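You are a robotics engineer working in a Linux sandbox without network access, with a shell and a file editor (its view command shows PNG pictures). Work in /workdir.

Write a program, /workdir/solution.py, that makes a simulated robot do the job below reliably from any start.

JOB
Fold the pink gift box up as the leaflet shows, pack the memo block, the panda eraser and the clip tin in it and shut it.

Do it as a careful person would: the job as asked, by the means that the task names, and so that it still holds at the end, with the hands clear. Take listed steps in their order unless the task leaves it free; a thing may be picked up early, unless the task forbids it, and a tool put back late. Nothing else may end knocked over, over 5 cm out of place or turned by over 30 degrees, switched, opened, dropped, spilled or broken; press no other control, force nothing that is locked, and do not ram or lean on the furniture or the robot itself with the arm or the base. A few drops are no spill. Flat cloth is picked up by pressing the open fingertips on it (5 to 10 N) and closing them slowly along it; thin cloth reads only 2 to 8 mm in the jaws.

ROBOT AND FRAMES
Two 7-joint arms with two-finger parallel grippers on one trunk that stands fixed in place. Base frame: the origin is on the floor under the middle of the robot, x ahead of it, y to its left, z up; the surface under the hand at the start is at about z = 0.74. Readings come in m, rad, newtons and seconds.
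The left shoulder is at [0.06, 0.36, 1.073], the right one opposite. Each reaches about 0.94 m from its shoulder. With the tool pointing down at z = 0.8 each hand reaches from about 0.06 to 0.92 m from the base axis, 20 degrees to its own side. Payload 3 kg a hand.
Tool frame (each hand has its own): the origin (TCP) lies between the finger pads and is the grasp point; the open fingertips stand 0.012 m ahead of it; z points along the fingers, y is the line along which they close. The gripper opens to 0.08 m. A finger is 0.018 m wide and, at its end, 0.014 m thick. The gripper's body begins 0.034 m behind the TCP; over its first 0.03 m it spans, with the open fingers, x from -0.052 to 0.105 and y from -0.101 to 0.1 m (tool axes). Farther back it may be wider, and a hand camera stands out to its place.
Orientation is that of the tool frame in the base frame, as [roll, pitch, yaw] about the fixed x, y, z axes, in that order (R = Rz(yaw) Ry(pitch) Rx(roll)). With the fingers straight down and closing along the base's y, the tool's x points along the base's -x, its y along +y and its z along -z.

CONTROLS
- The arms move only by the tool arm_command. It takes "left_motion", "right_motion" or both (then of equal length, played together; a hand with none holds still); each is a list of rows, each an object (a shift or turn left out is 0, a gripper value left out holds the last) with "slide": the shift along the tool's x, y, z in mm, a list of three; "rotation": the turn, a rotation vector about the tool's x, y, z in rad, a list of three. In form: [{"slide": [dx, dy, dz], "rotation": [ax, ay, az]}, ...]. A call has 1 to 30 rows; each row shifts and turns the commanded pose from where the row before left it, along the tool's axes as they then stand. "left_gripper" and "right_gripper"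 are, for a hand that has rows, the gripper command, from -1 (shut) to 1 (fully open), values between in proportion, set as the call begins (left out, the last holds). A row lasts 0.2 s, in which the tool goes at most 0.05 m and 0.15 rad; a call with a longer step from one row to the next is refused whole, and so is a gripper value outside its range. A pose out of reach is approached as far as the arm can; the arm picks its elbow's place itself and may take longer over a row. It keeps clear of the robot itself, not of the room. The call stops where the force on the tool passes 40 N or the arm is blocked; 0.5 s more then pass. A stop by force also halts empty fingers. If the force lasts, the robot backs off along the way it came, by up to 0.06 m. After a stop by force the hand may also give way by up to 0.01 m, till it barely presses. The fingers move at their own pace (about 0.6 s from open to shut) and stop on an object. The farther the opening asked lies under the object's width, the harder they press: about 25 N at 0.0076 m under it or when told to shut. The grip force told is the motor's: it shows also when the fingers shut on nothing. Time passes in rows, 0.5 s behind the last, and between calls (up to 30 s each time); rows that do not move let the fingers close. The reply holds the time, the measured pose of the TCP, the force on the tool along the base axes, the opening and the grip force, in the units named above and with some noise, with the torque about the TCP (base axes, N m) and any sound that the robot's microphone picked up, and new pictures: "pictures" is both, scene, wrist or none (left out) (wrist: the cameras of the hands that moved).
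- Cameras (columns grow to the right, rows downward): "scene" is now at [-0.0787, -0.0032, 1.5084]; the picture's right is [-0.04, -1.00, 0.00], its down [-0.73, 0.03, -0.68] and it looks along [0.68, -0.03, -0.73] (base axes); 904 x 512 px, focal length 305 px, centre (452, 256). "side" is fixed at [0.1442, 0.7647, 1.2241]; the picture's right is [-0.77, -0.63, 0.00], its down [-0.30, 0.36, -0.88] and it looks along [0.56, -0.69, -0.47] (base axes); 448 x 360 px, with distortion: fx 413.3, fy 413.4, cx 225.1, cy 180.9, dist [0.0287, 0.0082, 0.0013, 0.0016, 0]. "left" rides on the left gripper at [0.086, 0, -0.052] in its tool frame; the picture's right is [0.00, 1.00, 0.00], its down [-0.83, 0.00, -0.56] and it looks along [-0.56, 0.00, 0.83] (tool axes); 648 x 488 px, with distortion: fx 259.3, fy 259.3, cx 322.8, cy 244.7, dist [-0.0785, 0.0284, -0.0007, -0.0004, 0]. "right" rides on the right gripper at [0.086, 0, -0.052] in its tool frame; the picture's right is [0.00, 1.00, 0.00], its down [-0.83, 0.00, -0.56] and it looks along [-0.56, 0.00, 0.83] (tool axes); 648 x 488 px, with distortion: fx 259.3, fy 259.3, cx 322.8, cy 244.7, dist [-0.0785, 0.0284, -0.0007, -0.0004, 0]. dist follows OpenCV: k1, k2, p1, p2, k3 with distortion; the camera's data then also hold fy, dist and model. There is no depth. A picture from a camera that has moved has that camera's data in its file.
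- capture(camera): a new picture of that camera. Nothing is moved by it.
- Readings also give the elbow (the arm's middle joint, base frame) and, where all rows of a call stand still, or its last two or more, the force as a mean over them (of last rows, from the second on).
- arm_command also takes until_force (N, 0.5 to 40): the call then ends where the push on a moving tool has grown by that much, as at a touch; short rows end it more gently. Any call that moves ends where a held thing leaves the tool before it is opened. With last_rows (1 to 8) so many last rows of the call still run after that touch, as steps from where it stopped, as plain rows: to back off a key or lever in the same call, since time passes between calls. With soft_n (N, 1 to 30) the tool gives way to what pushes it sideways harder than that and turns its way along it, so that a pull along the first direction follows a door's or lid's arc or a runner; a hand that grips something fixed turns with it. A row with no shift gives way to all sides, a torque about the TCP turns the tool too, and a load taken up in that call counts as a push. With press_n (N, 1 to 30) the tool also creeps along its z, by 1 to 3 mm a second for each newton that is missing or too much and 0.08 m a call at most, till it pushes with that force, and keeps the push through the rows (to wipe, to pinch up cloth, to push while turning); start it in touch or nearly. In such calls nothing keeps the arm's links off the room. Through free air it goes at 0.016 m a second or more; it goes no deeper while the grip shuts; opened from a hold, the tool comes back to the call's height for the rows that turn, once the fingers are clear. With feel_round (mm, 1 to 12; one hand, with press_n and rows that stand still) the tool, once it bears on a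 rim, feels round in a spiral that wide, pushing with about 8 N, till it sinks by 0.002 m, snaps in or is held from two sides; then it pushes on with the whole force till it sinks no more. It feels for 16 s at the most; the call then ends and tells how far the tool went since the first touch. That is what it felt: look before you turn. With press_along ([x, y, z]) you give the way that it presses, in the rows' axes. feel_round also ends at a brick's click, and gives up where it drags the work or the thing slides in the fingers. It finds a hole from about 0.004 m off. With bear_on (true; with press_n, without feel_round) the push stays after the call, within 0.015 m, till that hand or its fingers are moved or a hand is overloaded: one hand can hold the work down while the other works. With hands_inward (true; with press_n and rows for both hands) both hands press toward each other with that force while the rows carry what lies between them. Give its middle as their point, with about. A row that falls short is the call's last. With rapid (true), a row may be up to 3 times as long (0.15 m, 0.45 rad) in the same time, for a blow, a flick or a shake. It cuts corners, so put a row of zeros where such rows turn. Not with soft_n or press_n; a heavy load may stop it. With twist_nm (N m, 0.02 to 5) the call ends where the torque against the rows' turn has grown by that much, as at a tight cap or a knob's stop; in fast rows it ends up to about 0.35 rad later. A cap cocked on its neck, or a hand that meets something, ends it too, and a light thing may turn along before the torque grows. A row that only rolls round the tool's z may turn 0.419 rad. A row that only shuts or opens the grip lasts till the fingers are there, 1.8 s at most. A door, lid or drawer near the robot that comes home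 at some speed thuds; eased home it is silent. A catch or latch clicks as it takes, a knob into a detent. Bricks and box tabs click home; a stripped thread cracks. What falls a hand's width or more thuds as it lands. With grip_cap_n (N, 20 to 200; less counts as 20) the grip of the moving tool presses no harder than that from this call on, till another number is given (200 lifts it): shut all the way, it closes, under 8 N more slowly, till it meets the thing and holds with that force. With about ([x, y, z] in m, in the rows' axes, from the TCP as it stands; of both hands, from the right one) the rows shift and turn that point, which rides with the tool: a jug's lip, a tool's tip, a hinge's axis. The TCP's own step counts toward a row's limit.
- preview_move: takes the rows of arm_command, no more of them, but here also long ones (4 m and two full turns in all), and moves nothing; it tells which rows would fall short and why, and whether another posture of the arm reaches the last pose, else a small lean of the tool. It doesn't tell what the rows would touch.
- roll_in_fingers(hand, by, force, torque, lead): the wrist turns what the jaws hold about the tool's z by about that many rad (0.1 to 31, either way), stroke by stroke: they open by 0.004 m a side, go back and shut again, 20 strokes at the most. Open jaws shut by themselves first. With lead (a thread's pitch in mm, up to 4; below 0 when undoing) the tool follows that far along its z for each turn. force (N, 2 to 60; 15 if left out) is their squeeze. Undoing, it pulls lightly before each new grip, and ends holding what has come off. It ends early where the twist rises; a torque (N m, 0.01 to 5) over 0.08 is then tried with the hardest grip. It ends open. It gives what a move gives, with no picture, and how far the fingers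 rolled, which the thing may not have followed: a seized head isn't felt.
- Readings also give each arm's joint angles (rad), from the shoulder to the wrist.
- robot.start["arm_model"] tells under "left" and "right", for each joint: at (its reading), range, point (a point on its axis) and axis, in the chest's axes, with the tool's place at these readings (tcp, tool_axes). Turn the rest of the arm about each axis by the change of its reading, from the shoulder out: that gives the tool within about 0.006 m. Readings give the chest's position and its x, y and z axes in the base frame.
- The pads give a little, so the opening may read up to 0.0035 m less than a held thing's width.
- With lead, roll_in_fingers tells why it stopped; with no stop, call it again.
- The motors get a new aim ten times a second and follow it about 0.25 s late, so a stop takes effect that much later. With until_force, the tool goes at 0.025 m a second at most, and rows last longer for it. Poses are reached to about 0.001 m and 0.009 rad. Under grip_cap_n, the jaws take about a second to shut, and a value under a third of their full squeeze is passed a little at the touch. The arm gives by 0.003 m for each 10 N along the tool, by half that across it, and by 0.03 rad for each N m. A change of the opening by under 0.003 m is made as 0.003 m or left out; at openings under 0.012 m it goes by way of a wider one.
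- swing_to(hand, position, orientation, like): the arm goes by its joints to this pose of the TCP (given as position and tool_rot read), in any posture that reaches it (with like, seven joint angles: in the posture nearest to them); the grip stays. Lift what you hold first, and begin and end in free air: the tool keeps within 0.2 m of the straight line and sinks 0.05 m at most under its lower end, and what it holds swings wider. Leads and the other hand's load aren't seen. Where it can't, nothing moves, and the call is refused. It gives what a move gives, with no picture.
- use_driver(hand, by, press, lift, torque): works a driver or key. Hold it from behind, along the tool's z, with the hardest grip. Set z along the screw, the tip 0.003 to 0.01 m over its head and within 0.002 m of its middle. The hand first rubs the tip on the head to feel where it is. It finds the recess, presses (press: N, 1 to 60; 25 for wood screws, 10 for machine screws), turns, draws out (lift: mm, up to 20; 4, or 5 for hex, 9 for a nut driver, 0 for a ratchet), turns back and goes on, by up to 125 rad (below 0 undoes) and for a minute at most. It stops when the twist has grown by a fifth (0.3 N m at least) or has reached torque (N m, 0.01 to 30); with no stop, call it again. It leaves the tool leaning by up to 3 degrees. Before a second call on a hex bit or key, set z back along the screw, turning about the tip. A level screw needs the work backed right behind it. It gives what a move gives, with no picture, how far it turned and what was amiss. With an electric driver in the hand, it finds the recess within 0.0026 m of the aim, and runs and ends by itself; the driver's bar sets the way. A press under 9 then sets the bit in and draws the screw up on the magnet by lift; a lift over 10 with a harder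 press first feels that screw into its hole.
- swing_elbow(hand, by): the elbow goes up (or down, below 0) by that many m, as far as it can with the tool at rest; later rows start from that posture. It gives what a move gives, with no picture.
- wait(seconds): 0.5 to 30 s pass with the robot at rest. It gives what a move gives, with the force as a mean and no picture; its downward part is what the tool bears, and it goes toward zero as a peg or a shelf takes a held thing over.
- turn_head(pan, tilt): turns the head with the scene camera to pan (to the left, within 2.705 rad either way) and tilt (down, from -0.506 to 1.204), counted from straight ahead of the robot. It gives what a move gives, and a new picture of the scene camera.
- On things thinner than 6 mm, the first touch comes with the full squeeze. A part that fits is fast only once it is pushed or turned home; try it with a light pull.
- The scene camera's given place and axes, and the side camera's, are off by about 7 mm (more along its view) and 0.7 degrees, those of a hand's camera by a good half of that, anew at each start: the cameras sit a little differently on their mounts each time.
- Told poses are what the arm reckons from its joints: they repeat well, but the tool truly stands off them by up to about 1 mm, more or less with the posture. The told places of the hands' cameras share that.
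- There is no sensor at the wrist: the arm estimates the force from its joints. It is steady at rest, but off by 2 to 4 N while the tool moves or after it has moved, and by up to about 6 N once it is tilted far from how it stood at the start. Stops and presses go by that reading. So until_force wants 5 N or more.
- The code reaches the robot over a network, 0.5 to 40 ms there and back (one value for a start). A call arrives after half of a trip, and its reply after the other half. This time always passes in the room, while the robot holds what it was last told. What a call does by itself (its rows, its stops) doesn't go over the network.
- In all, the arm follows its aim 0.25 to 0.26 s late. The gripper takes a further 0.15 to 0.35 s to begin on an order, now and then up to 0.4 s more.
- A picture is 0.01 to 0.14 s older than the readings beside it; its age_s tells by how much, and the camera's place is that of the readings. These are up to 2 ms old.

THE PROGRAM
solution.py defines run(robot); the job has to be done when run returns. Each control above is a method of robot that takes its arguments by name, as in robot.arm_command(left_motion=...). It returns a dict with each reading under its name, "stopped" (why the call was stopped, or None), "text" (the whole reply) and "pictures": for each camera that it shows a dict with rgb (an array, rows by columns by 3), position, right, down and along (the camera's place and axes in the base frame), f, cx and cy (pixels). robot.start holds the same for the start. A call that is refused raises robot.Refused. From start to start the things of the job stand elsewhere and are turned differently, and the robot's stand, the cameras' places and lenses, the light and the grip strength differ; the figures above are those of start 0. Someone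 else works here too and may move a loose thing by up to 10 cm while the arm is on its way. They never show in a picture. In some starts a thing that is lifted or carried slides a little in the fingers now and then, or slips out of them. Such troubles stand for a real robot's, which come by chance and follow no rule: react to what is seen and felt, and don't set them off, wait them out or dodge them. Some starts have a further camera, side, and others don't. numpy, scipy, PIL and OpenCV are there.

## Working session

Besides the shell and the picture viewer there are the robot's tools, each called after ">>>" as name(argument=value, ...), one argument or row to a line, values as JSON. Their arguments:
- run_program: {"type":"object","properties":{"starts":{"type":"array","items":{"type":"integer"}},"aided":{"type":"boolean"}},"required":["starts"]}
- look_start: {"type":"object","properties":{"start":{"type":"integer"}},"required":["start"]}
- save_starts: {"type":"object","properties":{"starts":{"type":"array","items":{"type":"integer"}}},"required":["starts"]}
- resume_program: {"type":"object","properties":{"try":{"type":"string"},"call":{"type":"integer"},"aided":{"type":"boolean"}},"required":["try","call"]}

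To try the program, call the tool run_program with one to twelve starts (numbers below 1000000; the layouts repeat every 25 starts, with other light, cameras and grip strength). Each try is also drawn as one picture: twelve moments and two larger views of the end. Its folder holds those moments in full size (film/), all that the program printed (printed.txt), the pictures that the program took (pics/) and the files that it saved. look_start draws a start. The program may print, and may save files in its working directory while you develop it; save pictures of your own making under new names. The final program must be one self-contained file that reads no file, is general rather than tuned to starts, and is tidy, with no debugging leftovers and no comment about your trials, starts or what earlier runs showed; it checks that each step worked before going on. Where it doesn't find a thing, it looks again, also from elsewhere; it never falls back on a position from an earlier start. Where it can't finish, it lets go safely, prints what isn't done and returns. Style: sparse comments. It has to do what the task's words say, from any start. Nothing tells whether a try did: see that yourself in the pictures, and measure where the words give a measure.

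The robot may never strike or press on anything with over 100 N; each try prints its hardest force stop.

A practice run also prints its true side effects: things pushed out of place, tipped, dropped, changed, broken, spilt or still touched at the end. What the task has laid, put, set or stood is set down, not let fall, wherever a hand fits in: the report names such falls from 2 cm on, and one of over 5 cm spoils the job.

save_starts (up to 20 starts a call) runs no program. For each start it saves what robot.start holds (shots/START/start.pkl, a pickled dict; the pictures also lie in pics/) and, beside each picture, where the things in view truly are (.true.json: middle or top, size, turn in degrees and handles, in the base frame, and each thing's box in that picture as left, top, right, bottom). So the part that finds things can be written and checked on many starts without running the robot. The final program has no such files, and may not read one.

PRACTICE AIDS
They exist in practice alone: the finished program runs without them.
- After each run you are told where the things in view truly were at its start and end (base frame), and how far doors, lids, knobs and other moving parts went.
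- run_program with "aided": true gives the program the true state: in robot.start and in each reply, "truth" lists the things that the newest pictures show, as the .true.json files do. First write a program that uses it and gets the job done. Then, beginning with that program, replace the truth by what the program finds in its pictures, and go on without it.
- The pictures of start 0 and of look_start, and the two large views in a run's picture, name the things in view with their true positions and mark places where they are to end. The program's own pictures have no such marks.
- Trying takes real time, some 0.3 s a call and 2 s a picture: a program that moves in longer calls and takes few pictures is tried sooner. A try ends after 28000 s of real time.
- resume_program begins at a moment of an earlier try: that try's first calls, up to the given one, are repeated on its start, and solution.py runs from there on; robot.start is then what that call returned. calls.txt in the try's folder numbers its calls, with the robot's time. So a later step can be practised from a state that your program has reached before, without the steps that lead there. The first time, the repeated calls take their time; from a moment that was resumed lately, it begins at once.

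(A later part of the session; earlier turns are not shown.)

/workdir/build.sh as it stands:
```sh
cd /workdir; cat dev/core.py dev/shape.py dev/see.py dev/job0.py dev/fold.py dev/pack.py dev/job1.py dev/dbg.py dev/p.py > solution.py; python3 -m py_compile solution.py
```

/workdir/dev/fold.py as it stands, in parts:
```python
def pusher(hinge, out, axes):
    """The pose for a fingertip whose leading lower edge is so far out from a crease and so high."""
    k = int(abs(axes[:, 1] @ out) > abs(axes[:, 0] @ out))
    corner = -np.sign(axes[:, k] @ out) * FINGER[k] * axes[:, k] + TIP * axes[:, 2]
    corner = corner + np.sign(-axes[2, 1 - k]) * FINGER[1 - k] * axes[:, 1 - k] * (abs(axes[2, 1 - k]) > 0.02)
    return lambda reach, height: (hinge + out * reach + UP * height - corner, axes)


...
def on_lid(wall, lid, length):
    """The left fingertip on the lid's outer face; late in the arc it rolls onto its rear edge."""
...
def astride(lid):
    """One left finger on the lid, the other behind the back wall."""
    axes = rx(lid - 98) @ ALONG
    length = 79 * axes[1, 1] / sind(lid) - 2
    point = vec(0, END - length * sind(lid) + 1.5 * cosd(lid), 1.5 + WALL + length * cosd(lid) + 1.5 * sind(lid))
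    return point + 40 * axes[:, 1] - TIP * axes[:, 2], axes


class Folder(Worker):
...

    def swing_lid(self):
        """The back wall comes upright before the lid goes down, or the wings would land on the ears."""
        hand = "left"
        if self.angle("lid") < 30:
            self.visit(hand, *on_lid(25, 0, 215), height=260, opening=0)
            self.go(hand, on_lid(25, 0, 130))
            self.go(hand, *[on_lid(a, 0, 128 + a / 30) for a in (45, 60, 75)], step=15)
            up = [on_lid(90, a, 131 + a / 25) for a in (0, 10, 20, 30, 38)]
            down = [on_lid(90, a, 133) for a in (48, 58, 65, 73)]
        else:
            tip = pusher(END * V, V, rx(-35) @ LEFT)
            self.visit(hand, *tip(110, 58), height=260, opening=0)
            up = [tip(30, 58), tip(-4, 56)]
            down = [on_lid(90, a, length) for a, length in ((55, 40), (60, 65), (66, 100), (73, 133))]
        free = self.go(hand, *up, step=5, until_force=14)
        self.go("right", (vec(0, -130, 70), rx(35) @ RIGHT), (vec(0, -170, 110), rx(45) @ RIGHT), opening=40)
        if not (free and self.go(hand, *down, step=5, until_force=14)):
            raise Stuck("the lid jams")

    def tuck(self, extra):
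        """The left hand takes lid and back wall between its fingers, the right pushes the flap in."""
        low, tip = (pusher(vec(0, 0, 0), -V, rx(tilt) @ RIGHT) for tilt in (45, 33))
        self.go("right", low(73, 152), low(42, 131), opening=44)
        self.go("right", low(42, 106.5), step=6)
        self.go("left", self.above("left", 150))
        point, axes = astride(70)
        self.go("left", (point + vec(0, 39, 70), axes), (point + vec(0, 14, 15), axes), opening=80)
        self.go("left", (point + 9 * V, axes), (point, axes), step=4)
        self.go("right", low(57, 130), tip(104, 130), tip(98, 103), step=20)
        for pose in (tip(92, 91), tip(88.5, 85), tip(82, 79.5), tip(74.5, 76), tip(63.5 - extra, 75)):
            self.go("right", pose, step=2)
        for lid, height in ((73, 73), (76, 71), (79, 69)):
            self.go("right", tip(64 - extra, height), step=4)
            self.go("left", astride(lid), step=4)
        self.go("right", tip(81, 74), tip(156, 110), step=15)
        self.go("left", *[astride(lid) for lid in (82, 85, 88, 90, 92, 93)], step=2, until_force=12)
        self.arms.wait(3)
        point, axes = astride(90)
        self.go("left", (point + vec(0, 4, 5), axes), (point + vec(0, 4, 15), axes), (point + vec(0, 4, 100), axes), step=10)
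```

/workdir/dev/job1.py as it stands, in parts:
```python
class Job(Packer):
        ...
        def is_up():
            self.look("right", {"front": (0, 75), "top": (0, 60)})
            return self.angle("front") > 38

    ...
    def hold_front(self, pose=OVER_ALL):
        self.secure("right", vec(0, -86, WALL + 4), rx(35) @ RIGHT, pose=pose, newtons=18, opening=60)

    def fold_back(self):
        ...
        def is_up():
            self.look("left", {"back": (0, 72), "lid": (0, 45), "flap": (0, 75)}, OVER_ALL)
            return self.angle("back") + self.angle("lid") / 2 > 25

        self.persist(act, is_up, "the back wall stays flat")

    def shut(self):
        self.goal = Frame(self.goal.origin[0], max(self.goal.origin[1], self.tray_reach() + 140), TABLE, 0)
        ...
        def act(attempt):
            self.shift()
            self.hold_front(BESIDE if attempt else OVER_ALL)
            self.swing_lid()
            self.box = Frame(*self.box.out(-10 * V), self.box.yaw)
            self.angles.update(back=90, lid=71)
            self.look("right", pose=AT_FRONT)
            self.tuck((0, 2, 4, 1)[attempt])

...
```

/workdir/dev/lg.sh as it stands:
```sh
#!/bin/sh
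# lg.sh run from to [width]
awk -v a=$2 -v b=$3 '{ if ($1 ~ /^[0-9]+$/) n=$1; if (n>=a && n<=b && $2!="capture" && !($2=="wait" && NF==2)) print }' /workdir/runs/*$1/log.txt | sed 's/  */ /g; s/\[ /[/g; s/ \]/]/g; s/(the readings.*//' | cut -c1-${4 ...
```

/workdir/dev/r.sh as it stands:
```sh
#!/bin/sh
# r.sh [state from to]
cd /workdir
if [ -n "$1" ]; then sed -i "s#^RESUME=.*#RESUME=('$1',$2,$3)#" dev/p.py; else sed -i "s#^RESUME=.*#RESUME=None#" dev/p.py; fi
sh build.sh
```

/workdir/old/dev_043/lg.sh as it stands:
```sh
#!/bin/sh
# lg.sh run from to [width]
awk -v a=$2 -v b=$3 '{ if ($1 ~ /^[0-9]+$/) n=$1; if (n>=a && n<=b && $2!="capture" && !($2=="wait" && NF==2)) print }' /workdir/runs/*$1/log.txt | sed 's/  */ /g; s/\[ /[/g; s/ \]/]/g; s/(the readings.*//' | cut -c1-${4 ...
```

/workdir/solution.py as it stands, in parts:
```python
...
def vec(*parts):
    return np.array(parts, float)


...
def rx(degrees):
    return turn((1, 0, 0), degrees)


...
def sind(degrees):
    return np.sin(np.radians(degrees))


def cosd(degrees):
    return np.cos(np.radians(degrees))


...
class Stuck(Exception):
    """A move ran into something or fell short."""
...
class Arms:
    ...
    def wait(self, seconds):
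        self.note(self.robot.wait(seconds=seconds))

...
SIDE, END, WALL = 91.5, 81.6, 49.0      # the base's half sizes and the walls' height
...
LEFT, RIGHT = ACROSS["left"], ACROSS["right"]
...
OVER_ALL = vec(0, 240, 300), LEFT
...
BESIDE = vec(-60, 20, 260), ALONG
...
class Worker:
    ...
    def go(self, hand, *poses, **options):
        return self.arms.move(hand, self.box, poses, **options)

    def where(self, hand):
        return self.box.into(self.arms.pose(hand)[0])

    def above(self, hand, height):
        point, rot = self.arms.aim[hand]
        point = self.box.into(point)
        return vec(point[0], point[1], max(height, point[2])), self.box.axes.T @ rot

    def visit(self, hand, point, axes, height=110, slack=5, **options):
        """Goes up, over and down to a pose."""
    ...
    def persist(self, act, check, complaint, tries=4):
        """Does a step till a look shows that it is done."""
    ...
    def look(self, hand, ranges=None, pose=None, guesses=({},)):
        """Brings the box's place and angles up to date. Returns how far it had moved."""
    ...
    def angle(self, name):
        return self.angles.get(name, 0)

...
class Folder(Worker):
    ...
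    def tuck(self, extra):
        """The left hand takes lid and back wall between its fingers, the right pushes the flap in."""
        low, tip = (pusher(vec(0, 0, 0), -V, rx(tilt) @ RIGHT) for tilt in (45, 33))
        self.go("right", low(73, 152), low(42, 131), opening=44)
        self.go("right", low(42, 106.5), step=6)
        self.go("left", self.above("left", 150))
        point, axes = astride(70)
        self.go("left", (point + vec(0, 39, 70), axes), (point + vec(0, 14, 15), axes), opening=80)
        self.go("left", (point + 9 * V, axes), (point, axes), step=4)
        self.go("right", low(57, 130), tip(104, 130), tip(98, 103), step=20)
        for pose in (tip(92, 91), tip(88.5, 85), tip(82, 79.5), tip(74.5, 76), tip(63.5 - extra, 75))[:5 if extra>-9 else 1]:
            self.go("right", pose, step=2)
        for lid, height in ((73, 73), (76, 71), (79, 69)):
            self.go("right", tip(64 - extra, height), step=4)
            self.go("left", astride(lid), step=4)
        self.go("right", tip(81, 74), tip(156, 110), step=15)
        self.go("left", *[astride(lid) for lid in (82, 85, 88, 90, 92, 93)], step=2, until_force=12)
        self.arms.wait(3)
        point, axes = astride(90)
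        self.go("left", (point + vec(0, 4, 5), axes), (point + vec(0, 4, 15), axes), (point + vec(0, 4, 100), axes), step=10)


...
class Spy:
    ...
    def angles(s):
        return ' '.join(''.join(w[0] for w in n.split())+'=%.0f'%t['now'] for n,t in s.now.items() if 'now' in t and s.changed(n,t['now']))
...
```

```bash
cd /workdir; sh dev/lg.sh 051_start4 490 600 150 | grep -vE "^5(0[1-9]|1[0-3]) "
```

```text
FIT v1 left good 207 0.79 at [566.9 86.8] 0.2 doubt [0.5 0.8 0.1] err [-0.7 0.2] -0.1 back=37(36.1) lid=-1(None)
491 l [0.6 336.2 112.5] F [-2 3 -1] w0/23N |o20 [1 0 1] -0 
492 l [0.2 259. 76.3] F [0 2 -1] w0/23N |o19 [1 0 1] -0 
493 l [0.1 143.8 175.3] F [-2 0 -2] w0/23N |o19 [1 0 1] -0 l=4 
494 l [-0.2 15.6 156.8] F [0 2 -1] w0/23N |o18 [1 0 2] -0 l=37 
495 r [-1. -86.6 79.5] e[-0.8 0.4 16.9] F [1 2 0] w60 |o2 [1 -1 1] -0 
496 r [-0.4 -169.7 110.5] F [1 1 0] w40 |o3 [1 -2 1] -0 bw=90 
497 l [0.7 -29.2 100.] F [-1 3 2] w0/24N |o2 [1 -9 1] -0 l=71 
498 r [0.3 -190.7 170.9] F [2 1 0] w80 |o5 [1 1 1] -0 
FIT v2 right good 105 0.84 at [568.2 79.8] -0.1 doubt [0.4 0.3 0.3] err [-0.2 1.4] -0.4 back=97(None) lid=62(71.3)
514 r [0.4 -169.9 115.7] F [0 2 1] w44 |o3 [0 -3 1] 0 
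515 l [0.9 47.9 62.1] e[0.9 2.2 6.] ea4 F [0 2 3] w80 |o2 [1 -5 1] 0 l=86 lf=39 TOUCH
517 l [0.1 50.8 157.2] F [0 3 1] w80 |o2 [1 -4 1] 0 l=58 lf=44 bw=75 rbe=88 
518 r [-0.1 -189.9 170.7] F [1 2 1] w80 |o3 [0 -5 1] 0 lbe=89 
519 l [-59.8 20.5 259.3] F [1 3 2] w80 |o2 [0 -5 1] 0 l=51 
521 l [-59.6 20.5 259.3] F [1 3 2] w80 |o2 [0 -5 1] 0 
FIT v3 left good 85 0.52 at [568.6 78.] -0.1 doubt [0.6 0.8 0.2] err [0.3 2.6] -0.4 back=87(None) lid=92(50.6)
FIT v3 left good 183 0.93 at [568.1 73.8] -0.0 doubt [0.4 0.7 0.1] err [-0.3 -1.6] -0.4 back=48(None) lid=54(50.6)
FIT v3 left good 86 0.51 at [567.8 75.3] -0.0 doubt [0.5 0.7 0.2] err [-0.6 -0.1] -0.3 back=72(None) lid=48(50.6)
FIT v3 left good 119 0.49 at [568.3 74.8] -0.0 doubt [0.4 0.7 0.1] err [-0.1 -0.6] -0.4 back=47(None) lid=8(50.6)
524 l [-0.1 279.7 199.7] F [-2 3 1] w80 |o2 [0 1 1] 0 bw=51 
525 r [0.2 -77.9 75.2] F [1 1 0] w36 |o4 [0 1 1] 0 
526 r [0.8 -77.9 40.6] F [1 1 0] w36 |o4 [0 1 1] 0 
527 r [0.8 -77.9 40.8] F [1 1 0] w9/30N |o4 [1 0 2] 0 iw=100 
528 r [0.9 -78.3 40.7] F [0 1 0] w9/30N |o3 [1 0 2] 0 
529 r [0.7 -78.3 40.6] F [0 0 -1] w36 |o3 [1 0 1] 0 iw=99 
530 r [0.3 -120.2 200.8] F [1 0 -1] w80 |o2 [1 0 1] 0 
FIT v4 right good 100 0.93 at [561.7 91.2] -0.4 doubt [0.4 0.2 0.2] err [-0.1 1.6] -0.2 back=48(50.8) lid=54(50.3)
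533 l [-59.4 19.5 258.8] F [-1 3 1] w80 |o2 [0 -1 1] 0 
534 r [0.9 -86.1 73.1] F [0 0 0] w60 |o3 [0 -1 1] 0 
535 r [0.8 -86. 73.3] F [0 0 0] w60 |o3 [0 -1 1] 0 
536 r [1.1 -86. 64.6] e[1.1 -0. 5.9] F [0 0 2] w60 |o3 [0 -1 1] 0 TOUCH
537 r [1.3 -85.9 64.4] F [-3 -1 18] w60 |o3 [0 -1 1] 0 
538 l [-59.7 19.7 259.1] F [1 3 2] w80 |o18 [0 -1 1] 0 
FIT v5 left good 188 0.87 at [561.6 88.6] -0.3 doubt [0.4 0.6 0.1] err [-0.6 -1.2] -0.3 back=48(50.8) lid=53(50.3)
541 l [0.2 205.8 62.4] F [2 1 0] w0/24N |o19 [0 1 1] 0 
542 l [0.8 92.8 63.4] e[0.8 1.4 2.8] F [-3 4 8] w0/23N |o17 [0 1 1] 0 bw=86 l=56 rbe=89 lf=45 rlw=93 
543 r [0.4 -82.7 83.3] e[-0.9 0.6 18.9] F [1 1 0] w60 |o11 [0 1 1] 0 bw=87 l=51 lf=42 
544 r [-1.2 -169. 109.8] F [0 3 1] w40 |o9 [0 1 1] 0 bw=86 l=60 lf=43 
545 l [0.4 -29.6 98.5] e[0.4 0.1 -1.8] F [0 3 0] w0/24N |o2 [0 -58 1] -1 l=65 
546 r [0.4 -190.7 169.1] F [0 1 0] w80 |o3 [0 -48 1] -1 l=67 bw=84 
FIT v6 right BAD 19 0.12 at [547.2 51.1] 14.8 doubt [1.3 1.3 0.9] err [-14.3 20.1] 15.4 back=85(84.3) lid=67(66.7)
549 r [-40. -190.5 219.8] F [1 1 0] w80 |o3 [0 -48 1] -1 
FIT v7 right good 135 0.85 at [560.6 32.4] -1.2 doubt [0.3 0.3 0.2] err [-0.7 1.5] -0.6 back=90(83.8) lid=60(67.3)
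552 r [0.3 -57.1 132.6] F [0 -2 1] w44 |o4 [0 4 1] 0 l=69 lf=52 
553 r [0.3 -56.6 108.3] F [1 2 1] w44 |o2 [1 15 1] 0 l=76 bw=86 
554 l [-0.1 26.8 148.] e[-0.4 0.3 -2.] F [0 0 0] w0/23N |o2 [1 15 1] 0 
555 l [0. 70.3 82.1] F [-2 1 1] w79 |o2 [1 18 1] 0 lf=54 l=76 
HARD at call 556
556 l [2.3 64.6 80.8] e[2.3 9.5 12.6] ea3 F [-2 4 4] w79 |o1 [2 16 1] 0 lf=55 l=74 bw=88 lbe=91 stopped in row 7 (left hand): the force on the tool pa
RETREAT Stuck('stopped in row 7 (left hand): the force on the tool passed its limit at 40 N (the r call 556
557 l [2.2 64.5 148.7] F [0 2 -1] w80 |o2 [2 16 1] 0 l=76 bw=86 
558 r [-0.2 -57. 150.1] F [0 1 0] w44 |o3 [2 16 1] 0 l=60 bw=80 lbe=89 
559 l [2.6 64.6 149.1] F [1 3 0] w80 |o2 [2 16 1] 0 l=58 bw=74 rbe=89 
560 r [-0.2 -56.7 149.9] F [0 1 0] w44 |o3 [2 16 1] 0 
561 r [0.1 -190.2 169.7] F [0 1 -1] w80 |o4 [2 15 1] 0 
562 l [-60. 21.9 259.1] e[-0. 1.9 -0.9] F [0 1 2] w80 |o1 [2 15 1] 0 l=51 bw=52 
564 l [-60. 21.7 259.] e[-0. 1.7 -1.] F [0 1 2] w80 |o1 [2 15 1] 0 
FIT v8 left good 105 0.70 at [563.7 46.7] -1.4 doubt [0.6 0.8 0.2] err [0.4 -0.6] -0.3 back=95(52.0) lid=93(51.0)
FIT v8 left good 224 0.92 at [563.3 46.5] -1.4 doubt [0.2 0.5 0.1] err [-0.1 -0.8] -0.3 back=50(52.0) lid=54(51.0)
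FIT v8 left good 98 0.49 at [563.4 47.] -1.4 doubt [0.2 0.6 0.2] err [0. -0.3] -0.4 back=97(52.0) lid=50(51.0)
FIT v8 left good 164 0.59 at [563.4 47.1] -1.4 doubt [0.2 0.5 0.1] err [0. -0.3] -0.4 back=48(52.0) lid=18(51.0)
567 l [1. 280.7 195.7] e[1. 0.7 -4.3] F [-1 1 1] w80 |o1 [0 0 1] 0 
568 l [0.3 279.9 199.8] F [0 2 2] w80 |o1 [0 0 1] 0 
569 r [-0. -78. 74.6] F [-1 1 0] w36 |o5 [0 0 1] 0 
570 r [-0.3 -78.1 39.3] F [0 0 0] w36 |o5 [0 0 1] 0 
571 r [-0.4 -78.1 39.1] F [0 0 0] w9/30N |o5 [0 -1 1] 0 iw=100 bw=51 
572 r [0. -78.2 39.1] F [1 -1 -1] w9/30N |o5 [1 -1 1] 0 
573 r [0. -78.2 39.1] F [0 -1 -1] w36 |o5 [1 -1 1] 0 iw=99 
574 r [-0.1 -120.4 199.8] F [1 2 0] w79 |o3 [1 -1 1] 0 
FIT v9 right good 100 0.93 at [561.6 90.9] -0.5 doubt [0.5 0.2 0.2] err [0. 1.5] -0.2 back=50(50.9) lid=54(50.5)
577 l [-60.7 20. 259.3] F [2 4 2] w80 |o2 [0 -2 1] 0 
578 r [-0.6 -86.1 72.7] F [0 2 0] w59 |o5 [0 -2 1] 0 
579 r [-0.2 -86.2 72.2] F [0 2 0] w59 |o5 [0 -2 1] 0 
580 r [-0.5 -86.8 64.] e[-0.5 -0.8 5.3] F [1 2 0] w59 |o5 [0 -1 1] 0 TOUCH
581 r [-0.2 -85.8 63.8] F [-3 0 17] w60 |o5 [0 -1 1] 0 
582 l [-60.7 19.8 259.6] F [-2 4 2] w80 |o17 [0 -1 1] 0 
FIT v10 left good 201 0.89 at [562. 88.4] -0.3 doubt [0.2 0.5 0.1] err [-0.1 -1.2] -0.1 back=48(50.9) lid=54(50.4)
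585 l [0.9 206.3 62.8] F [0 1 -2] w0/24N |o18 [0 2 1] 0 fw=90 
586 l [1.7 93.2 63.7] e[1.7 1.8 3.1] F [-2 5 9] w0/23N |o19 [0 2 1] 0 bw=85 l=55 lbe=91 
587 r [-1.2 -83.7 80.8] e[-0.3 -0.4 17.] F [2 1 -1] w59 |o10 [0 2 1] 0 bw=86 fw=90 l=52 rbe=89 lf=45 
588 r [-0.6 -169. 111.3] F [1 2 0] w40 |o8 [0 2 1] 0 l=60 
589 l [1.7 -29.4 100.] e[1.7 0.3 -0.3] F [-1 2 1] w0/24N |o2 [-1 -68 1] 0 l=63 bw=83 lbe=90 
590 r [-0.5 -189.7 170.8] F [1 2 0] w79 |o2 [-1 -58 1] 0 
FIT v11 right good 86 0.59 at [560.2 21.8] -0.3 doubt [0.4 0.3 0.2] err [-1.1 1.7] -0.4 back=81(82.8) lid=66(63.4)
593 r [0.2 -57.4 133.7] F [1 -3 1] w44 |o4 [1 2 1] 0 lf=78 l=64 llw=91 
594 r [-0.4 -56.8 108.4] F [2 0 1] w44 |o2 [1 19 1] 0 lf=66 l=73 bw=85 
595 l [1.8 37.3 149.] F [0 2 -2] w0/23N |o2 [1 20 1] 0 lf=64 
596 l [1.5 70.2 84.8] e[1.5 1.1 1.6] F [-1 2 9] w79 |o2 [1 23 1] 0 lf=58 bw=86 
HARD at call 597
597 l [3.6 64.9 84.4] e[3.6 9.8 16.2] ea4 F [-2 -2 9] w79 |o2 [2 22 1] -1 lf=56 l=74 bw=85 stopped in row 7 (left ha
RETREAT Stuck('stopped in row 7 (left hand): the force on the tool passed its limit at 40 N (the r call 597
598 l [2.3 65.9 147.1] e[-1.3 1. -2.9] F [0 2 -1] w80 |o2 [2 23 1] 0 lf=57 
599 r [-0.4 -56.4 150.] F [1 2 0] w44 |o2 [2 23 1] 0 l=58 lf=54 rlw=92 bw=76 lbe=89 
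600 l [2.7 65.8 147.6] e[-0.9 0.9 -2.4] F [1 1 1] w80 |o2 [2 23 1] 0 
```

```bash
cd /workdir; python3 - <<'E'
def sub(f,a,b,n=1):
    s=open(f).read(); assert s.count(a)>=1,(f,a); open(f,'w').write(s.replace(a,b,n))
s=open('dev/fold.py').read(); i=s.index('    def swing_lid(self):')
s=s[:i]+'''    def open_lid(self):
        """Lays a lid that has sprung up flat again, which takes most of the bend out of its creases."""
        tip, back, lid = pusher(END * V, -V, LEFT), self.angle("back"), self.angle("lid")
        path = [tip(6 * sind(b + a) - WALL * cosd(b) - 147 * cosd(b + a), WALL * sind(b) + 147 * sind(b + a) + 6 * cosd(b + a))
                for b, a in (*np.linspace((back, lid), (0, lid), 5), *np.linspace((0, lid), (0, 1), 5))]
        self.visit("left", path[0][0] - 55 * V, LEFT, height=260, opening=0)
        self.go("left", *path, step=5, until_force=14)
        self.arms.wait(4)
        self.go("left", path[-3], path[-5], (path[-6][0] + vec(0, -70, 60), LEFT), step=15)

    def swing_lid(self):
        """The back wall comes upright before the lid goes down, or the wings would land on the ears."""
        hand = "left"
        self.visit(hand, *on_lid(25, 0, 215), height=260, opening=0)
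        self.go(hand, on_lid(25, 0, 130))
        self.go(hand, *[on_lid(a, 0, 128 + a / 30) for a in (45, 60, 75)], step=15)
        if self.go(hand, *[on_lid(90, a, 131 + a / 25) for a in (0, 10, 20, 30, 38)], step=5, until_force=14):
            self.go("right", (vec(0, -130, 70), rx(35) @ RIGHT), (vec(0, -170, 110), rx(45) @ RIGHT), opening=40)
            if self.go(hand, *[on_lid(90, a, 133) for a in (48, 58, 65, 73)], step=5, until_force=14):
                return
        raise Stuck("the lid jams")

    def tuck(self):
        """The left hand takes lid and back wall between its fingers, the right pushes the flap in."""
        low, tip = (pusher(vec(0, 0, 0), -V, rx(tilt) @ RIGHT) for tilt in (45, 33))
        self.go("right", low(73, 152), low(42, 131), opening=44)
        self.go("right", low(42, 106.5), step=6)
        self.go("left", self.above("left", 150))
        point, axes = astride(70)
        self.go("left", (point + vec(0, 39, 70), axes), (point + vec(0, 14, 30), axes), opening=80)
        if not self.go("left", (point + 9 * V, axes), (point, axes), step=4, until_force=14):
            raise Stuck("the fingers miss the back wall")
        self.go("right", low(57, 130))
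        for extra in (0, 2, 4):
            self.go("right", tip(110, 125), tip(98, 103), step=20)
            for pose in (tip(92, 91), tip(88.5, 85), tip(82, 79.5), tip(74.5, 76), tip(63.5 - extra, 75)):
                self.go("right", pose, step=2)
            for lid, height in ((73, 73), (76, 71), (79, 69)):
                self.go("right", tip(64 - extra, height), step=4)
                self.go("left", astride(lid), step=4)
            self.go("right", tip(81, 74), tip(156, 110), step=15)
            self.go("left", *[astride(lid) for lid in (82, 85, 88, 90, 92, 93)], step=2, until_force=12)
            if self.where("left")[2] < astride(93)[0][2] + 3.5:
                break
            self.go("left", *[astride(lid) for lid in (84, 77, 70)], step=3)        # the flap has stayed outside
        self.arms.wait(3)
        point, axes = self.above("left", 0)
        self.go("left", (point + vec(0, 4, 7), axes), (point + vec(0, 4, 17), axes), (point + vec(0, 4, 100), axes), step=10)
'''
open('dev/fold.py','w').write(s)
sub('dev/job1.py','''            self.hold_front(BESIDE if attempt else OVER_ALL)
''','''            if self.angle("lid") > 30:
                self.hold_front(BESIDE)
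                self.open_lid()
                self.angles.update(back=20, lid=20)
                self.fold_back()
            self.hold_front()
''')
sub('dev/job1.py','self.tuck((0, 2, 4, 1)[attempt])','self.tuck()')
sub('dev/job1.py','''            self.look("left", {"back": (0, 72), "lid": (0, 45), "flap": (0, 75)}, OVER_ALL)
            return self.angle("back") + self.angle("lid") / 2 > 25

        self.persist(act, is_up, "the back wall stays flat")
''','''            self.look("left", {"back": (0, 72), "lid": (0, 45), "flap": (0, 75)}, OVER_ALL)
            return self.angle("back") + self.angle("lid") / 2 > 25

        if self.angle("back") < 10 or not is_up():
            self.persist(act, is_up, "the back wall stays flat")
''')
E
sh dev/r.sh 047_start4/state482.pkl 11 12; python3 - <<'E'
s=open('/workdir/solution.py').read()
s=s.replace("for extra in (0, 2, 4):","self.nth=getattr(self,'nth',0)+1\n        for extra in ((-28,),(-28,0,2))[self.nth>1]:").replace("tip(63.5 - extra, 75)):","tip(63.5 - extra, 75))[:5 if extra>-9 else 1]:")
open('/workdir/solution.py','w').write(s)
E
```

```text
(no output)
```

>>> resume_program(
  try="047_start4",
  call=482,
  aided=true,
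)

```text
start 4: the program ran to its end; ended at 1272 s after 183 calls; force stops 1, the hardest at 40 N; side effects: none; picture: runs/052_start4/film.png
truly, at the start (base frame, m): pink gift box middle [0.549, 0.138, 0.741], turned -31.0 degrees; memo block middle [0.637, -0.169, 0.753], turned 57.0 degrees; pink gift box inside top [0.55, 0.14, 0.743], turned -31.0 degrees; panda eraser middle [0.572, -0.122, 0.752], turned 48.0 degrees; clip tin middle [0.708, -0.22, 0.753], turned 54.0 degrees; pink gift box left side middle [0.45, 0.198, 0.741], turned to 0.0 degrees (shut 90.0, open 0.0); pink gift box left front ear middle [0.394, 0.106, 0.741], turned to -0.0 degrees (shut 90.0, open 0.0); pink gift box front wall middle [0.494, 0.047, 0.741], turned to -0.0 degrees (shut 90.0, open 0.0); pink gift box left back ear middle [0.505, 0.289, 0.741], turned to 0.0 degrees (shut 90.0, open 0.0); blue present tray middle [0.643, -0.173, 0.746], turned -36.0 degrees; pink gift box back wall middle [0.604, 0.229, 0.741], turned to -0.0 degrees (shut 90.0, open 0.0); pink gift box wall top middle [0.48, 0.023, 0.741], turned to -0.0 degrees (shut 90.0, open 0.0); pink gift box inner wall middle [0.466, 0.0, 0.741], turned to 0.0 degrees (shut 90.0, open 0.0); pink gift box right side middle [0.649, 0.078, 0.741], turned to 0.0 degrees (shut 90.0, open 0.0); pink gift box right front ear middle [0.593, -0.014, 0.741], turned to -0.0 degrees (shut 90.0, open 0.0); pink gift box right back ear middle [0.703, 0.169, 0.741], turned to 0.0 degrees (shut 90.0, open 0.0)
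truly, at the end (base frame, m): pink gift box middle [0.562, 0.106, 0.741], turned 0.0 degrees; memo block middle [0.597, 0.126, 0.752], turned 91.0 degrees; pink gift box inside top [0.562, 0.108, 0.743], turned 0.0 degrees; panda eraser middle [0.561, 0.073, 0.751], turned -179.0 degrees; clip tin middle [0.526, 0.128, 0.752], turned 47.0 degrees; pink gift box wall top middle [0.562, 0.028, 0.791], turned to 80.8 degrees (shut 90.0, open 0.0); pink gift box inner wall middle [0.562, 0.032, 0.767], turned to 98.3 degrees (shut 90.0, open 0.0); pink gift box front wall middle [0.562, 0.025, 0.766], turned to 89.5 degrees (shut 90.0, open 0.0); pink gift box left front ear middle [0.5, 0.028, 0.767], turned to 89.6 degrees (shut 90.0, open 0.0); pink gift box right front ear middle [0.625, 0.028, 0.767], turned to 89.6 degrees (shut 90.0, open 0.0); pink gift box left side middle [0.47, 0.106, 0.766], turned to 88.9 degrees (shut 90.0, open 0.0); pink gift box right side middle [0.654, 0.107, 0.766], turned to 88.9 degrees (shut 90.0, open 0.0); pink gift box lid flap middle [0.561, 0.388, 0.823], turned to 36.2 degrees (shut 90.0, open 0.0); pink gift box left back ear middle [0.497, 0.185, 0.767], turned to 88.9 degrees (shut 90.0, open 0.0); pink gift box right back ear middle [0.626, 0.186, 0.767], turned to 87.7 degrees (shut 90.0, open 0.0); blue present tray middle [0.643, -0.174, 0.746], turned -35.0 degrees
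truly, parts that move: pink gift box left side turns from 90 (shut) to 0 (open) degrees: 0 at the start, 0 to 89 on the way, 88.9 at the end; pink gift box left front ear turns from 90 (shut) to 0 (open) degrees: -0 at the start, -0 to 90.4 on the way, 89.6 at the end; pink gift box front wall turns from 90 (shut) to 0 (open) degrees: -0 at the start, -0 to 90.5 on the way, 89.5 at the end; pink gift box left back ear turns from 90 (shut) to 0 (open) degrees: 0 at the start, 0 to 90.4 on the way, 88.9 at the end; pink gift box back wall turns from 90 (shut) to 0 (open) degrees: -0 at the start, -0 to 90.5 on the way, 7 at the end; pink gift box wall top turns from 90 (shut) to 0 (open) degrees: -0 at the start, -0 to 80.8 on the way, 80.8 at the end; pink gift box inner wall turns from 90 (shut) to 0 (open) degrees: 0 at the start, 0 to 99.8 on the way, 98.3 at the end; pink gift box right side turns from 90 (shut) to 0 (open) degrees: 0 at the start, 0 to 89 on the way, 88.9 at the end
HARD at call 629
RETREAT Stuck('stopped in row 1 (right hand): the force on the tool passed its limit at 40 N (the  call 630
RETREAT Stuck('a pose is out of reach') call 657
FAILED in shut the back wall stays flat call 665
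```

```bash
cd /workdir; sh dev/lg.sh 052_start4 533 660 130
```

```text
FIT v4 right good 100 0.93 at [560.9 92.2] -0.2 doubt [0.5 0.2 0.2] err [-0.3 1.6] -0.1 back=49(50.4) lid=51(48.3)
535 l [-60.4 20.1 257.8] e[-0.4 0.1 -2.2] F [1 3 2] w80 |o2 [0 -1 1] 0 
536 r [0.2 -85.7 72.6] F [1 1 1] w59 |o2 [0 -1 1] 0 
537 r [0.2 -85.7 72.8] F [1 1 0] w59 |o2 [0 -1 1] 0 
538 r [0.2 -85.1 65.1] e[0.2 0.9 6.4] F [-1 1 1] w59 |o3 [0 -1 1] 0 TOUCH
539 r [0.3 -85. 64.9] F [-5 -1 18] w60 |o3 [0 -1 1] 0 
540 l [-60.6 20. 258.] e[-0.6 -0. -2.] F [0 2 1] w80 |o18 [0 -1 1] 0 
FIT v5 left good 227 0.90 at [561.4 89.1] -0.2 doubt [0.2 0.5 0.1] err [0.2 -1.7] -0.2 back=47(50.4) lid=52(48.3)
543 l [-0.1 23.1 190.4] F [2 2 3] w0/24N |o19 [1 2 1] 0 
544 l [-0.9 160.7 166.2] e[-0.9 -0. -1.7] F [0 3 2] w0/23N |o18 [1 2 1] 0 lf=52 l=37 bw=28 
545 l [-1.3 254.5 72.9] F [1 3 1] w0/23N |o18 [1 2 1] 0 l=23 bw=0 
546 l [-1.4 269.5 19.7] F [0 3 1] w0/24N |o18 [1 2 1] 0 l=2 
548 l [-0.7 137. 190.4] F [1 2 2] w0/24N |o17 [1 2 1] 0 l=8 bw=2 
549 l [-0.8 239.5 299.7] F [1 2 0] w80 |o17 [1 2 1] 0 
FIT v6 left good 188 0.84 at [561. 89.9] -0.2 doubt [0.5 0.6 0.1] err [-0.8 -1.3] -0.2 back=1(1.5) lid=11(None) flap=47(None)
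552 l [-1. 239.7 299.7] F [1 2 0] w80 |o17 [1 1 1] 0 
553 r [-0.4 -82.8 82.4] e[-0.6 -0.1 17.5] F [0 2 0] w59 |o3 [1 1 1] 0 
554 r [0.3 -86.3 72.4] F [0 1 1] w59 |o2 [1 1 1] 0 
555 r [0.4 -86.3 72.5] F [0 1 1] w59 |o2 [1 1 1] 0 
556 r [0.4 -86.2 62.8] e[0.4 -0.2 4.1] F [0 1 1] w60 |o3 [1 1 1] 0 TOUCH
557 r [0.6 -86. 62.5] F [-1 -1 19] w60 |o3 [1 1 1] 0 
558 l [-0.7 239.5 299.4] F [-1 3 1] w80 |o19 [1 1 1] 0 
FIT v7 left good 187 0.83 at [561. 89.9] -0.2 doubt [0.5 0.6 0.1] err [-1.2 -1.3] -0.2 back=2(1.6) lid=9(None)
561 l [-0.5 307.2 52.] F [1 2 -1] w40 |o17 [1 1 1] 0 
562 l [-0.5 294. 27.8] F [-1 3 -2] w40 |o19 [1 1 1] 0 
563 l [-0.9 293.5 27.3] F [0 -1 -2] w3/30N |o18 [1 6 1] 0 lf=65 lfe=90 rfe=90 l=5 
564 l [-0.7 255. 133.5] F [-1 2 1] w3/30N |o16 [1 8 4] 0 2 lf=50 lfe=90 rfe=90 l=15 
565 l [-0.8 166.5 206.7] F [0 3 1] w3/30N |o17 [1 8 7] 0 4 lf=34 fw=90 l=27 
566 l [-0.1 51.6 224.9] F [1 7 1] w3/30N |o18 [1 9 11] 0 7 lf=17 l=36 
568 l [-0.4 210.8 153.8] F [-1 6 6] w3/30N |o2 [4 13 1] 1 lf=81 fw=90 l=44 
570 l [-0.5 210.5 154.2] F [0 6 4] w40 |o2 [2 12 1] 0 lf=49 l=35 
571 l [-0.2 176.1 182.3] F [-1 4 4] w40 |o2 [2 12 1] 0 lf=48 
572 l [-0.3 238.9 299.2] F [1 2 2] w80 |o2 [2 12 1] 0 wt=81 lf=45 
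FIT v8 left good 158 0.78 at [561.9 102.3] -0.1 doubt [0.5 0.6 0.2] err [-1.5 -0.1] -0.4 back=16(None) lid=13(None) flap=45(44.9)
575 l [-0.3 279.8 199.3] F [-2 2 3] w80 |o2 [1 0 1] 0 l=18 
576 r [-0.9 -98.6 65.1] e[-0.4 -0.2 2.6] F [0 1 0] w59 |o3 [1 0 1] 0 
577 r [0. -78.2 74.4] F [-1 0 0] w35 |o2 [1 0 1] 0 
578 r [-0.4 -77.6 39.3] F [0 1 -1] w35 |o2 [1 0 1] 0 
579 r [-0.3 -77.6 39.1] F [0 0 1] w9/30N |o2 [2 1 1] 0 iw=100 
580 r [0. -77.5 39.3] F [0 2 -1] w9/30N |o2 [2 0 2] 0 
581 r [-0.1 -77.5 39.3] F [0 1 -1] w36 |o2 [2 0 1] 0 iw=98 
582 r [-0.2 -120.2 199.7] F [0 1 -1] w80 |o2 [2 0 1] 0 
FIT v9 right good 100 0.93 at [562.8 91.4] -0.2 doubt [0.4 0.2 0.2] err [-0.5 1.3] -0.2 back=16(None) lid=13(17.6)
585 l [-0.5 239.4 299.4] F [0 3 1] w80 |o1 [0 -1 1] 0 
586 r [-0.7 -85.4 72.9] F [1 1 1] w60 |o3 [0 -1 1] 0 bw=12 
587 r [-0.7 -85.5 73.] F [1 1 0] w60 |o3 [0 -1 1] 0 
588 r [-0.6 -85.1 64.7] e[-0.6 0.9 6.] F [1 2 0] w60 |o4 [0 -1 1] 0 TOUCH
589 r [-0.5 -85. 64.5] F [-4 0 18] w60 |o4 [0 -1 1] 0 
590 l [-0.9 239.4 299.5] F [0 3 1] w80 |o18 [0 0 1] 0 
FIT v10 left good 155 0.78 at [562.2 90.6] -0.3 doubt [0.5 0.6 0.2] err [-1. -0.] -0.5 back=13(12.1) lid=16(None)
593 l [-1.3 308.3 53.6] e[-1.3 2.2 0.8] F [0 2 1] w40 |o20 [2 0 1] 0 l=8 
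594 l [0.1 305.5 52.] F [0 1 -1] w40 |o18 [2 0 1] 0 
595 l [-0.1 292.5 27.5] F [0 2 1] w40 |o17 [2 0 1] 0 lf=44 l=7 
596 l [-0.3 292.1 27.7] F [0 1 0] w3/30N |o18 [1 4 1] 0 lf=65 l=5 
597 l [0.5 253.8 133.1] F [-1 2 0] w3/30N |o18 [1 6 4] 0 1 lf=49 l=15 
598 l [0.6 165.2 206.9] F [1 5 -1] w3/30N |o17 [2 7 7] 0 4 lf=34 fw=90 l=27 
599 l [1.4 50.2 224.3] e[1.4 -1.7 -1.9] F [1 6 3] w3/30N |o19 [2 8 11] 0 7 lf=17 l=36 
601 l [1.1 209.3 153.9] F [2 6 4] w3/30N |o17 [2 10 1] 0 lf=81 fw=90 l=43 
603 l [0.6 209.2 154.3] F [2 5 4] w40 |o17 [2 10 1] 0 lf=48 l=35 
604 l [0.9 175. 182.3] F [2 2 3] w40 |o17 [2 10 2] 0 lf=47 
605 l [1.1 237.9 298.6] e[1.1 -2.1 -1.4] F [-1 2 0] w80 |o17 [2 10 1] 0 lf=44 
606 l [0.2 240.5 300.6] F [0 1 1] w80 |o17 [2 10 1] 0 
FIT v11 left good 166 0.77 at [563.2 101.9] -0.3 doubt [0.5 0.7 0.1] err [-0.5 0.8] -0.3 back=15(None) lid=13(None) flap=46(44.1)
609 l [-0.4 280.4 200.5] F [2 4 -1] w80 |o17 [1 -1 1] 0 l=17 
610 r [-0.6 -95.8 73.2] e[0.2 -0.3 8.7] F [0 2 0] w60 |o3 [1 -1 1] 0 
611 r [0.2 -77.9 75.2] F [1 0 0] w36 |o3 [1 -1 1] 0 
612 r [0.1 -78.3 39.9] F [1 1 0] w36 |o3 [1 -1 1] 0 
613 r [0.1 -78.3 39.9] F [0 1 2] w9/30N |o3 [1 0 1] 0 iw=100 
614 r [0.3 -78. 40.] F [1 1 0] w9/30N |o3 [1 0 2] 0 
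615 r [0.4 -78.2 40.1] F [1 0 -1] w36 |o3 [2 0 1] 0 iw=98 
616 r [-0.3 -120.2 200.7] F [0 0 -1] w80 |o4 [2 0 1] 0 
FIT v12 right good 100 0.93 at [562.2 90.7] -0.5 doubt [0.4 0.2 0.2] err [-0.5 1.] -0.2 back=15(None) lid=13(17.3)
619 l [0.5 240.2 300.3] F [0 2 3] w80 |o1 [1 -1 1] 1 
620 r [-0.1 -86.4 73.6] F [1 1 1] w60 |o3 [1 -1 1] 1 
621 r [-0.2 -86.5 73.6] F [1 1 1] w60 |o3 [1 -1 1] 1 
622 r [-0.3 -86.5 63.6] e[-0.3 -0.5 4.9] F [0 0 1] w60 |o3 [1 -1 1] 1 TOUCH
623 r [-0.1 -86.2 63.4] F [-4 -1 18] w60 |o3 [1 -1 1] 1 
624 l [0. 240.1 300.6] F [0 3 2] w80 |o19 [1 -1 1] 1 
FIT v13 left good 159 0.76 at [561.6 89.6] -0.8 doubt [0.5 0.6 0.1] err [-1. -0.] -0.4 back=12(11.4) lid=16(None)
627 l [-0.2 306.8 53.5] F [0 2 0] w40 |o18 [1 0 1] 1 l=12 
628 l [0.1 293.8 28.7] F [1 2 2] w40 |o18 [1 0 1] 1 lf=43 l=7 
HARD at call 629
629 l [0.8 293.5 28.6] F [0 3 1] w3/30N |o1 [0 5 1] -0 lf=65 l=5 stopped in row 1 (right hand): the force on the tool passed its l
630 l [0.8 293.5 28.7] F [0 2 1] w40 |o1 [0 6 1] -0 lf=44 l=8 
RETREAT Stuck('stopped in row 1 (right hand): the force on the tool passed its limit at 40 N (the call 630
631 l [0.4 293.8 149.7] F [0 1 -1] w40 |o1 [0 6 1] -0 l=10 
632 r [1. -85.3 84.6] e[0.1 -0.2 21.2] F [0 2 0] w60 |o3 [0 6 1] -0 
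633 r [0.9 -85.7 149.4] F [0 2 -1] w60 |o3 [0 6 1] -0 
634 l [0.5 293.5 149.6] F [-2 1 -1] w40 |o2 [0 6 1] -0 
635 r [1. -85.7 149.5] F [0 2 -1] w60 |o3 [0 6 1] -0 
636 l [-0.2 239.6 299.2] F [0 3 1] w80 |o1 [0 6 1] -0 
FIT v14 left good 206 0.82 at [560.5 95.8] -0.9 doubt [0.5 0.6 0.1] err [-1.2 -0.1] -0.3 back=5(None) lid=10(None) flap=41(44.0)
639 l [-0.3 239.3 299.3] F [1 3 0] w80 |o1 [1 0 1] -0 
640 r [-0. -86. 72.2] F [0 1 0] w60 |o3 [1 0 1] -0 bw=4 
641 r [-0. -86.1 72.1] F [0 1 0] w60 |o3 [1 0 1] -0 
642 r [-0.1 -86.8 62.7] e[-0.1 -0.8 4.] F [0 1 1] w60 |o3 [1 0 1] -0 TOUCH
643 r [0.4 -85.5 62.6] F [-5 -1 18] w60 |o3 [1 0 1] -0 
644 l [-0.7 239.2 299.6] F [0 3 1] w80 |o19 [1 0 1] -0 
FIT v15 left good 198 0.80 at [561.1 95.7] -0.8 doubt [0.5 0.6 0.1] err [-0.8 -0.5] -0.1 back=4(4.3) lid=11(None)
647 l [0.1 306. 52.] F [1 1 0] w40 |o19 [1 0 1] -0 lf=43 
648 l [0.8 292.6 27.3] F [-2 2 -1] w40 |o19 [1 0 1] -0 l=7 
649 l [0.5 292.5 27.6] F [0 2 0] w3/30N |o17 [1 4 1] 1 lf=65 l=5 
650 l [0.1 253.9 133.3] F [0 0 1] w3/30N |o18 [1 6 4] 1 2 lf=50 l=15 
651 l [0.3 166. 207.6] F [-2 2 2] w3/30N |o17 [1 7 7] 1 4 lf=33 fw=90 l=28 
652 l [0.7 70.6 226.5] e[0.7 18.7 0.3] ea3 F [2 4 3] w3/30N |o17 [1 9 11] 1 7 lf=19 l=36 left hand out of reach, approached as far
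654 l [0.9 70.7 226.7] e[0.9 -139.6 72.] ea19 F [3 4 3] w3/30N |o17 [1 9 11] 1 7 left hand out of reach, approached as far as the 
655 wait fw=90
656 l [0.6 70.6 226.8] F [0 3 3] w40 |o17 [1 10 1] 1 bw=7 
657 l [0.3 69.7 227.1] e[-0.6 22. -38.3] F [0 3 2] w40 |o17 [1 10 1] 1 left hand out of reach, approached as far as the arm can: r
RETREAT Stuck('a pose is out of reach') call 657
658 l [0.4 69.7 227.1] F [0 3 2] w40 |o17 [1 10 1] 1 
659 r [-0.6 -85.8 72.7] e[-0.3 -0.3 10.1] F [0 1 0] w60 |o4 [1 10 1] 1 
660 r [-0.5 -85.7 149.3] F [0 1 0] w60 |o4 [1 10 1] 1 
```

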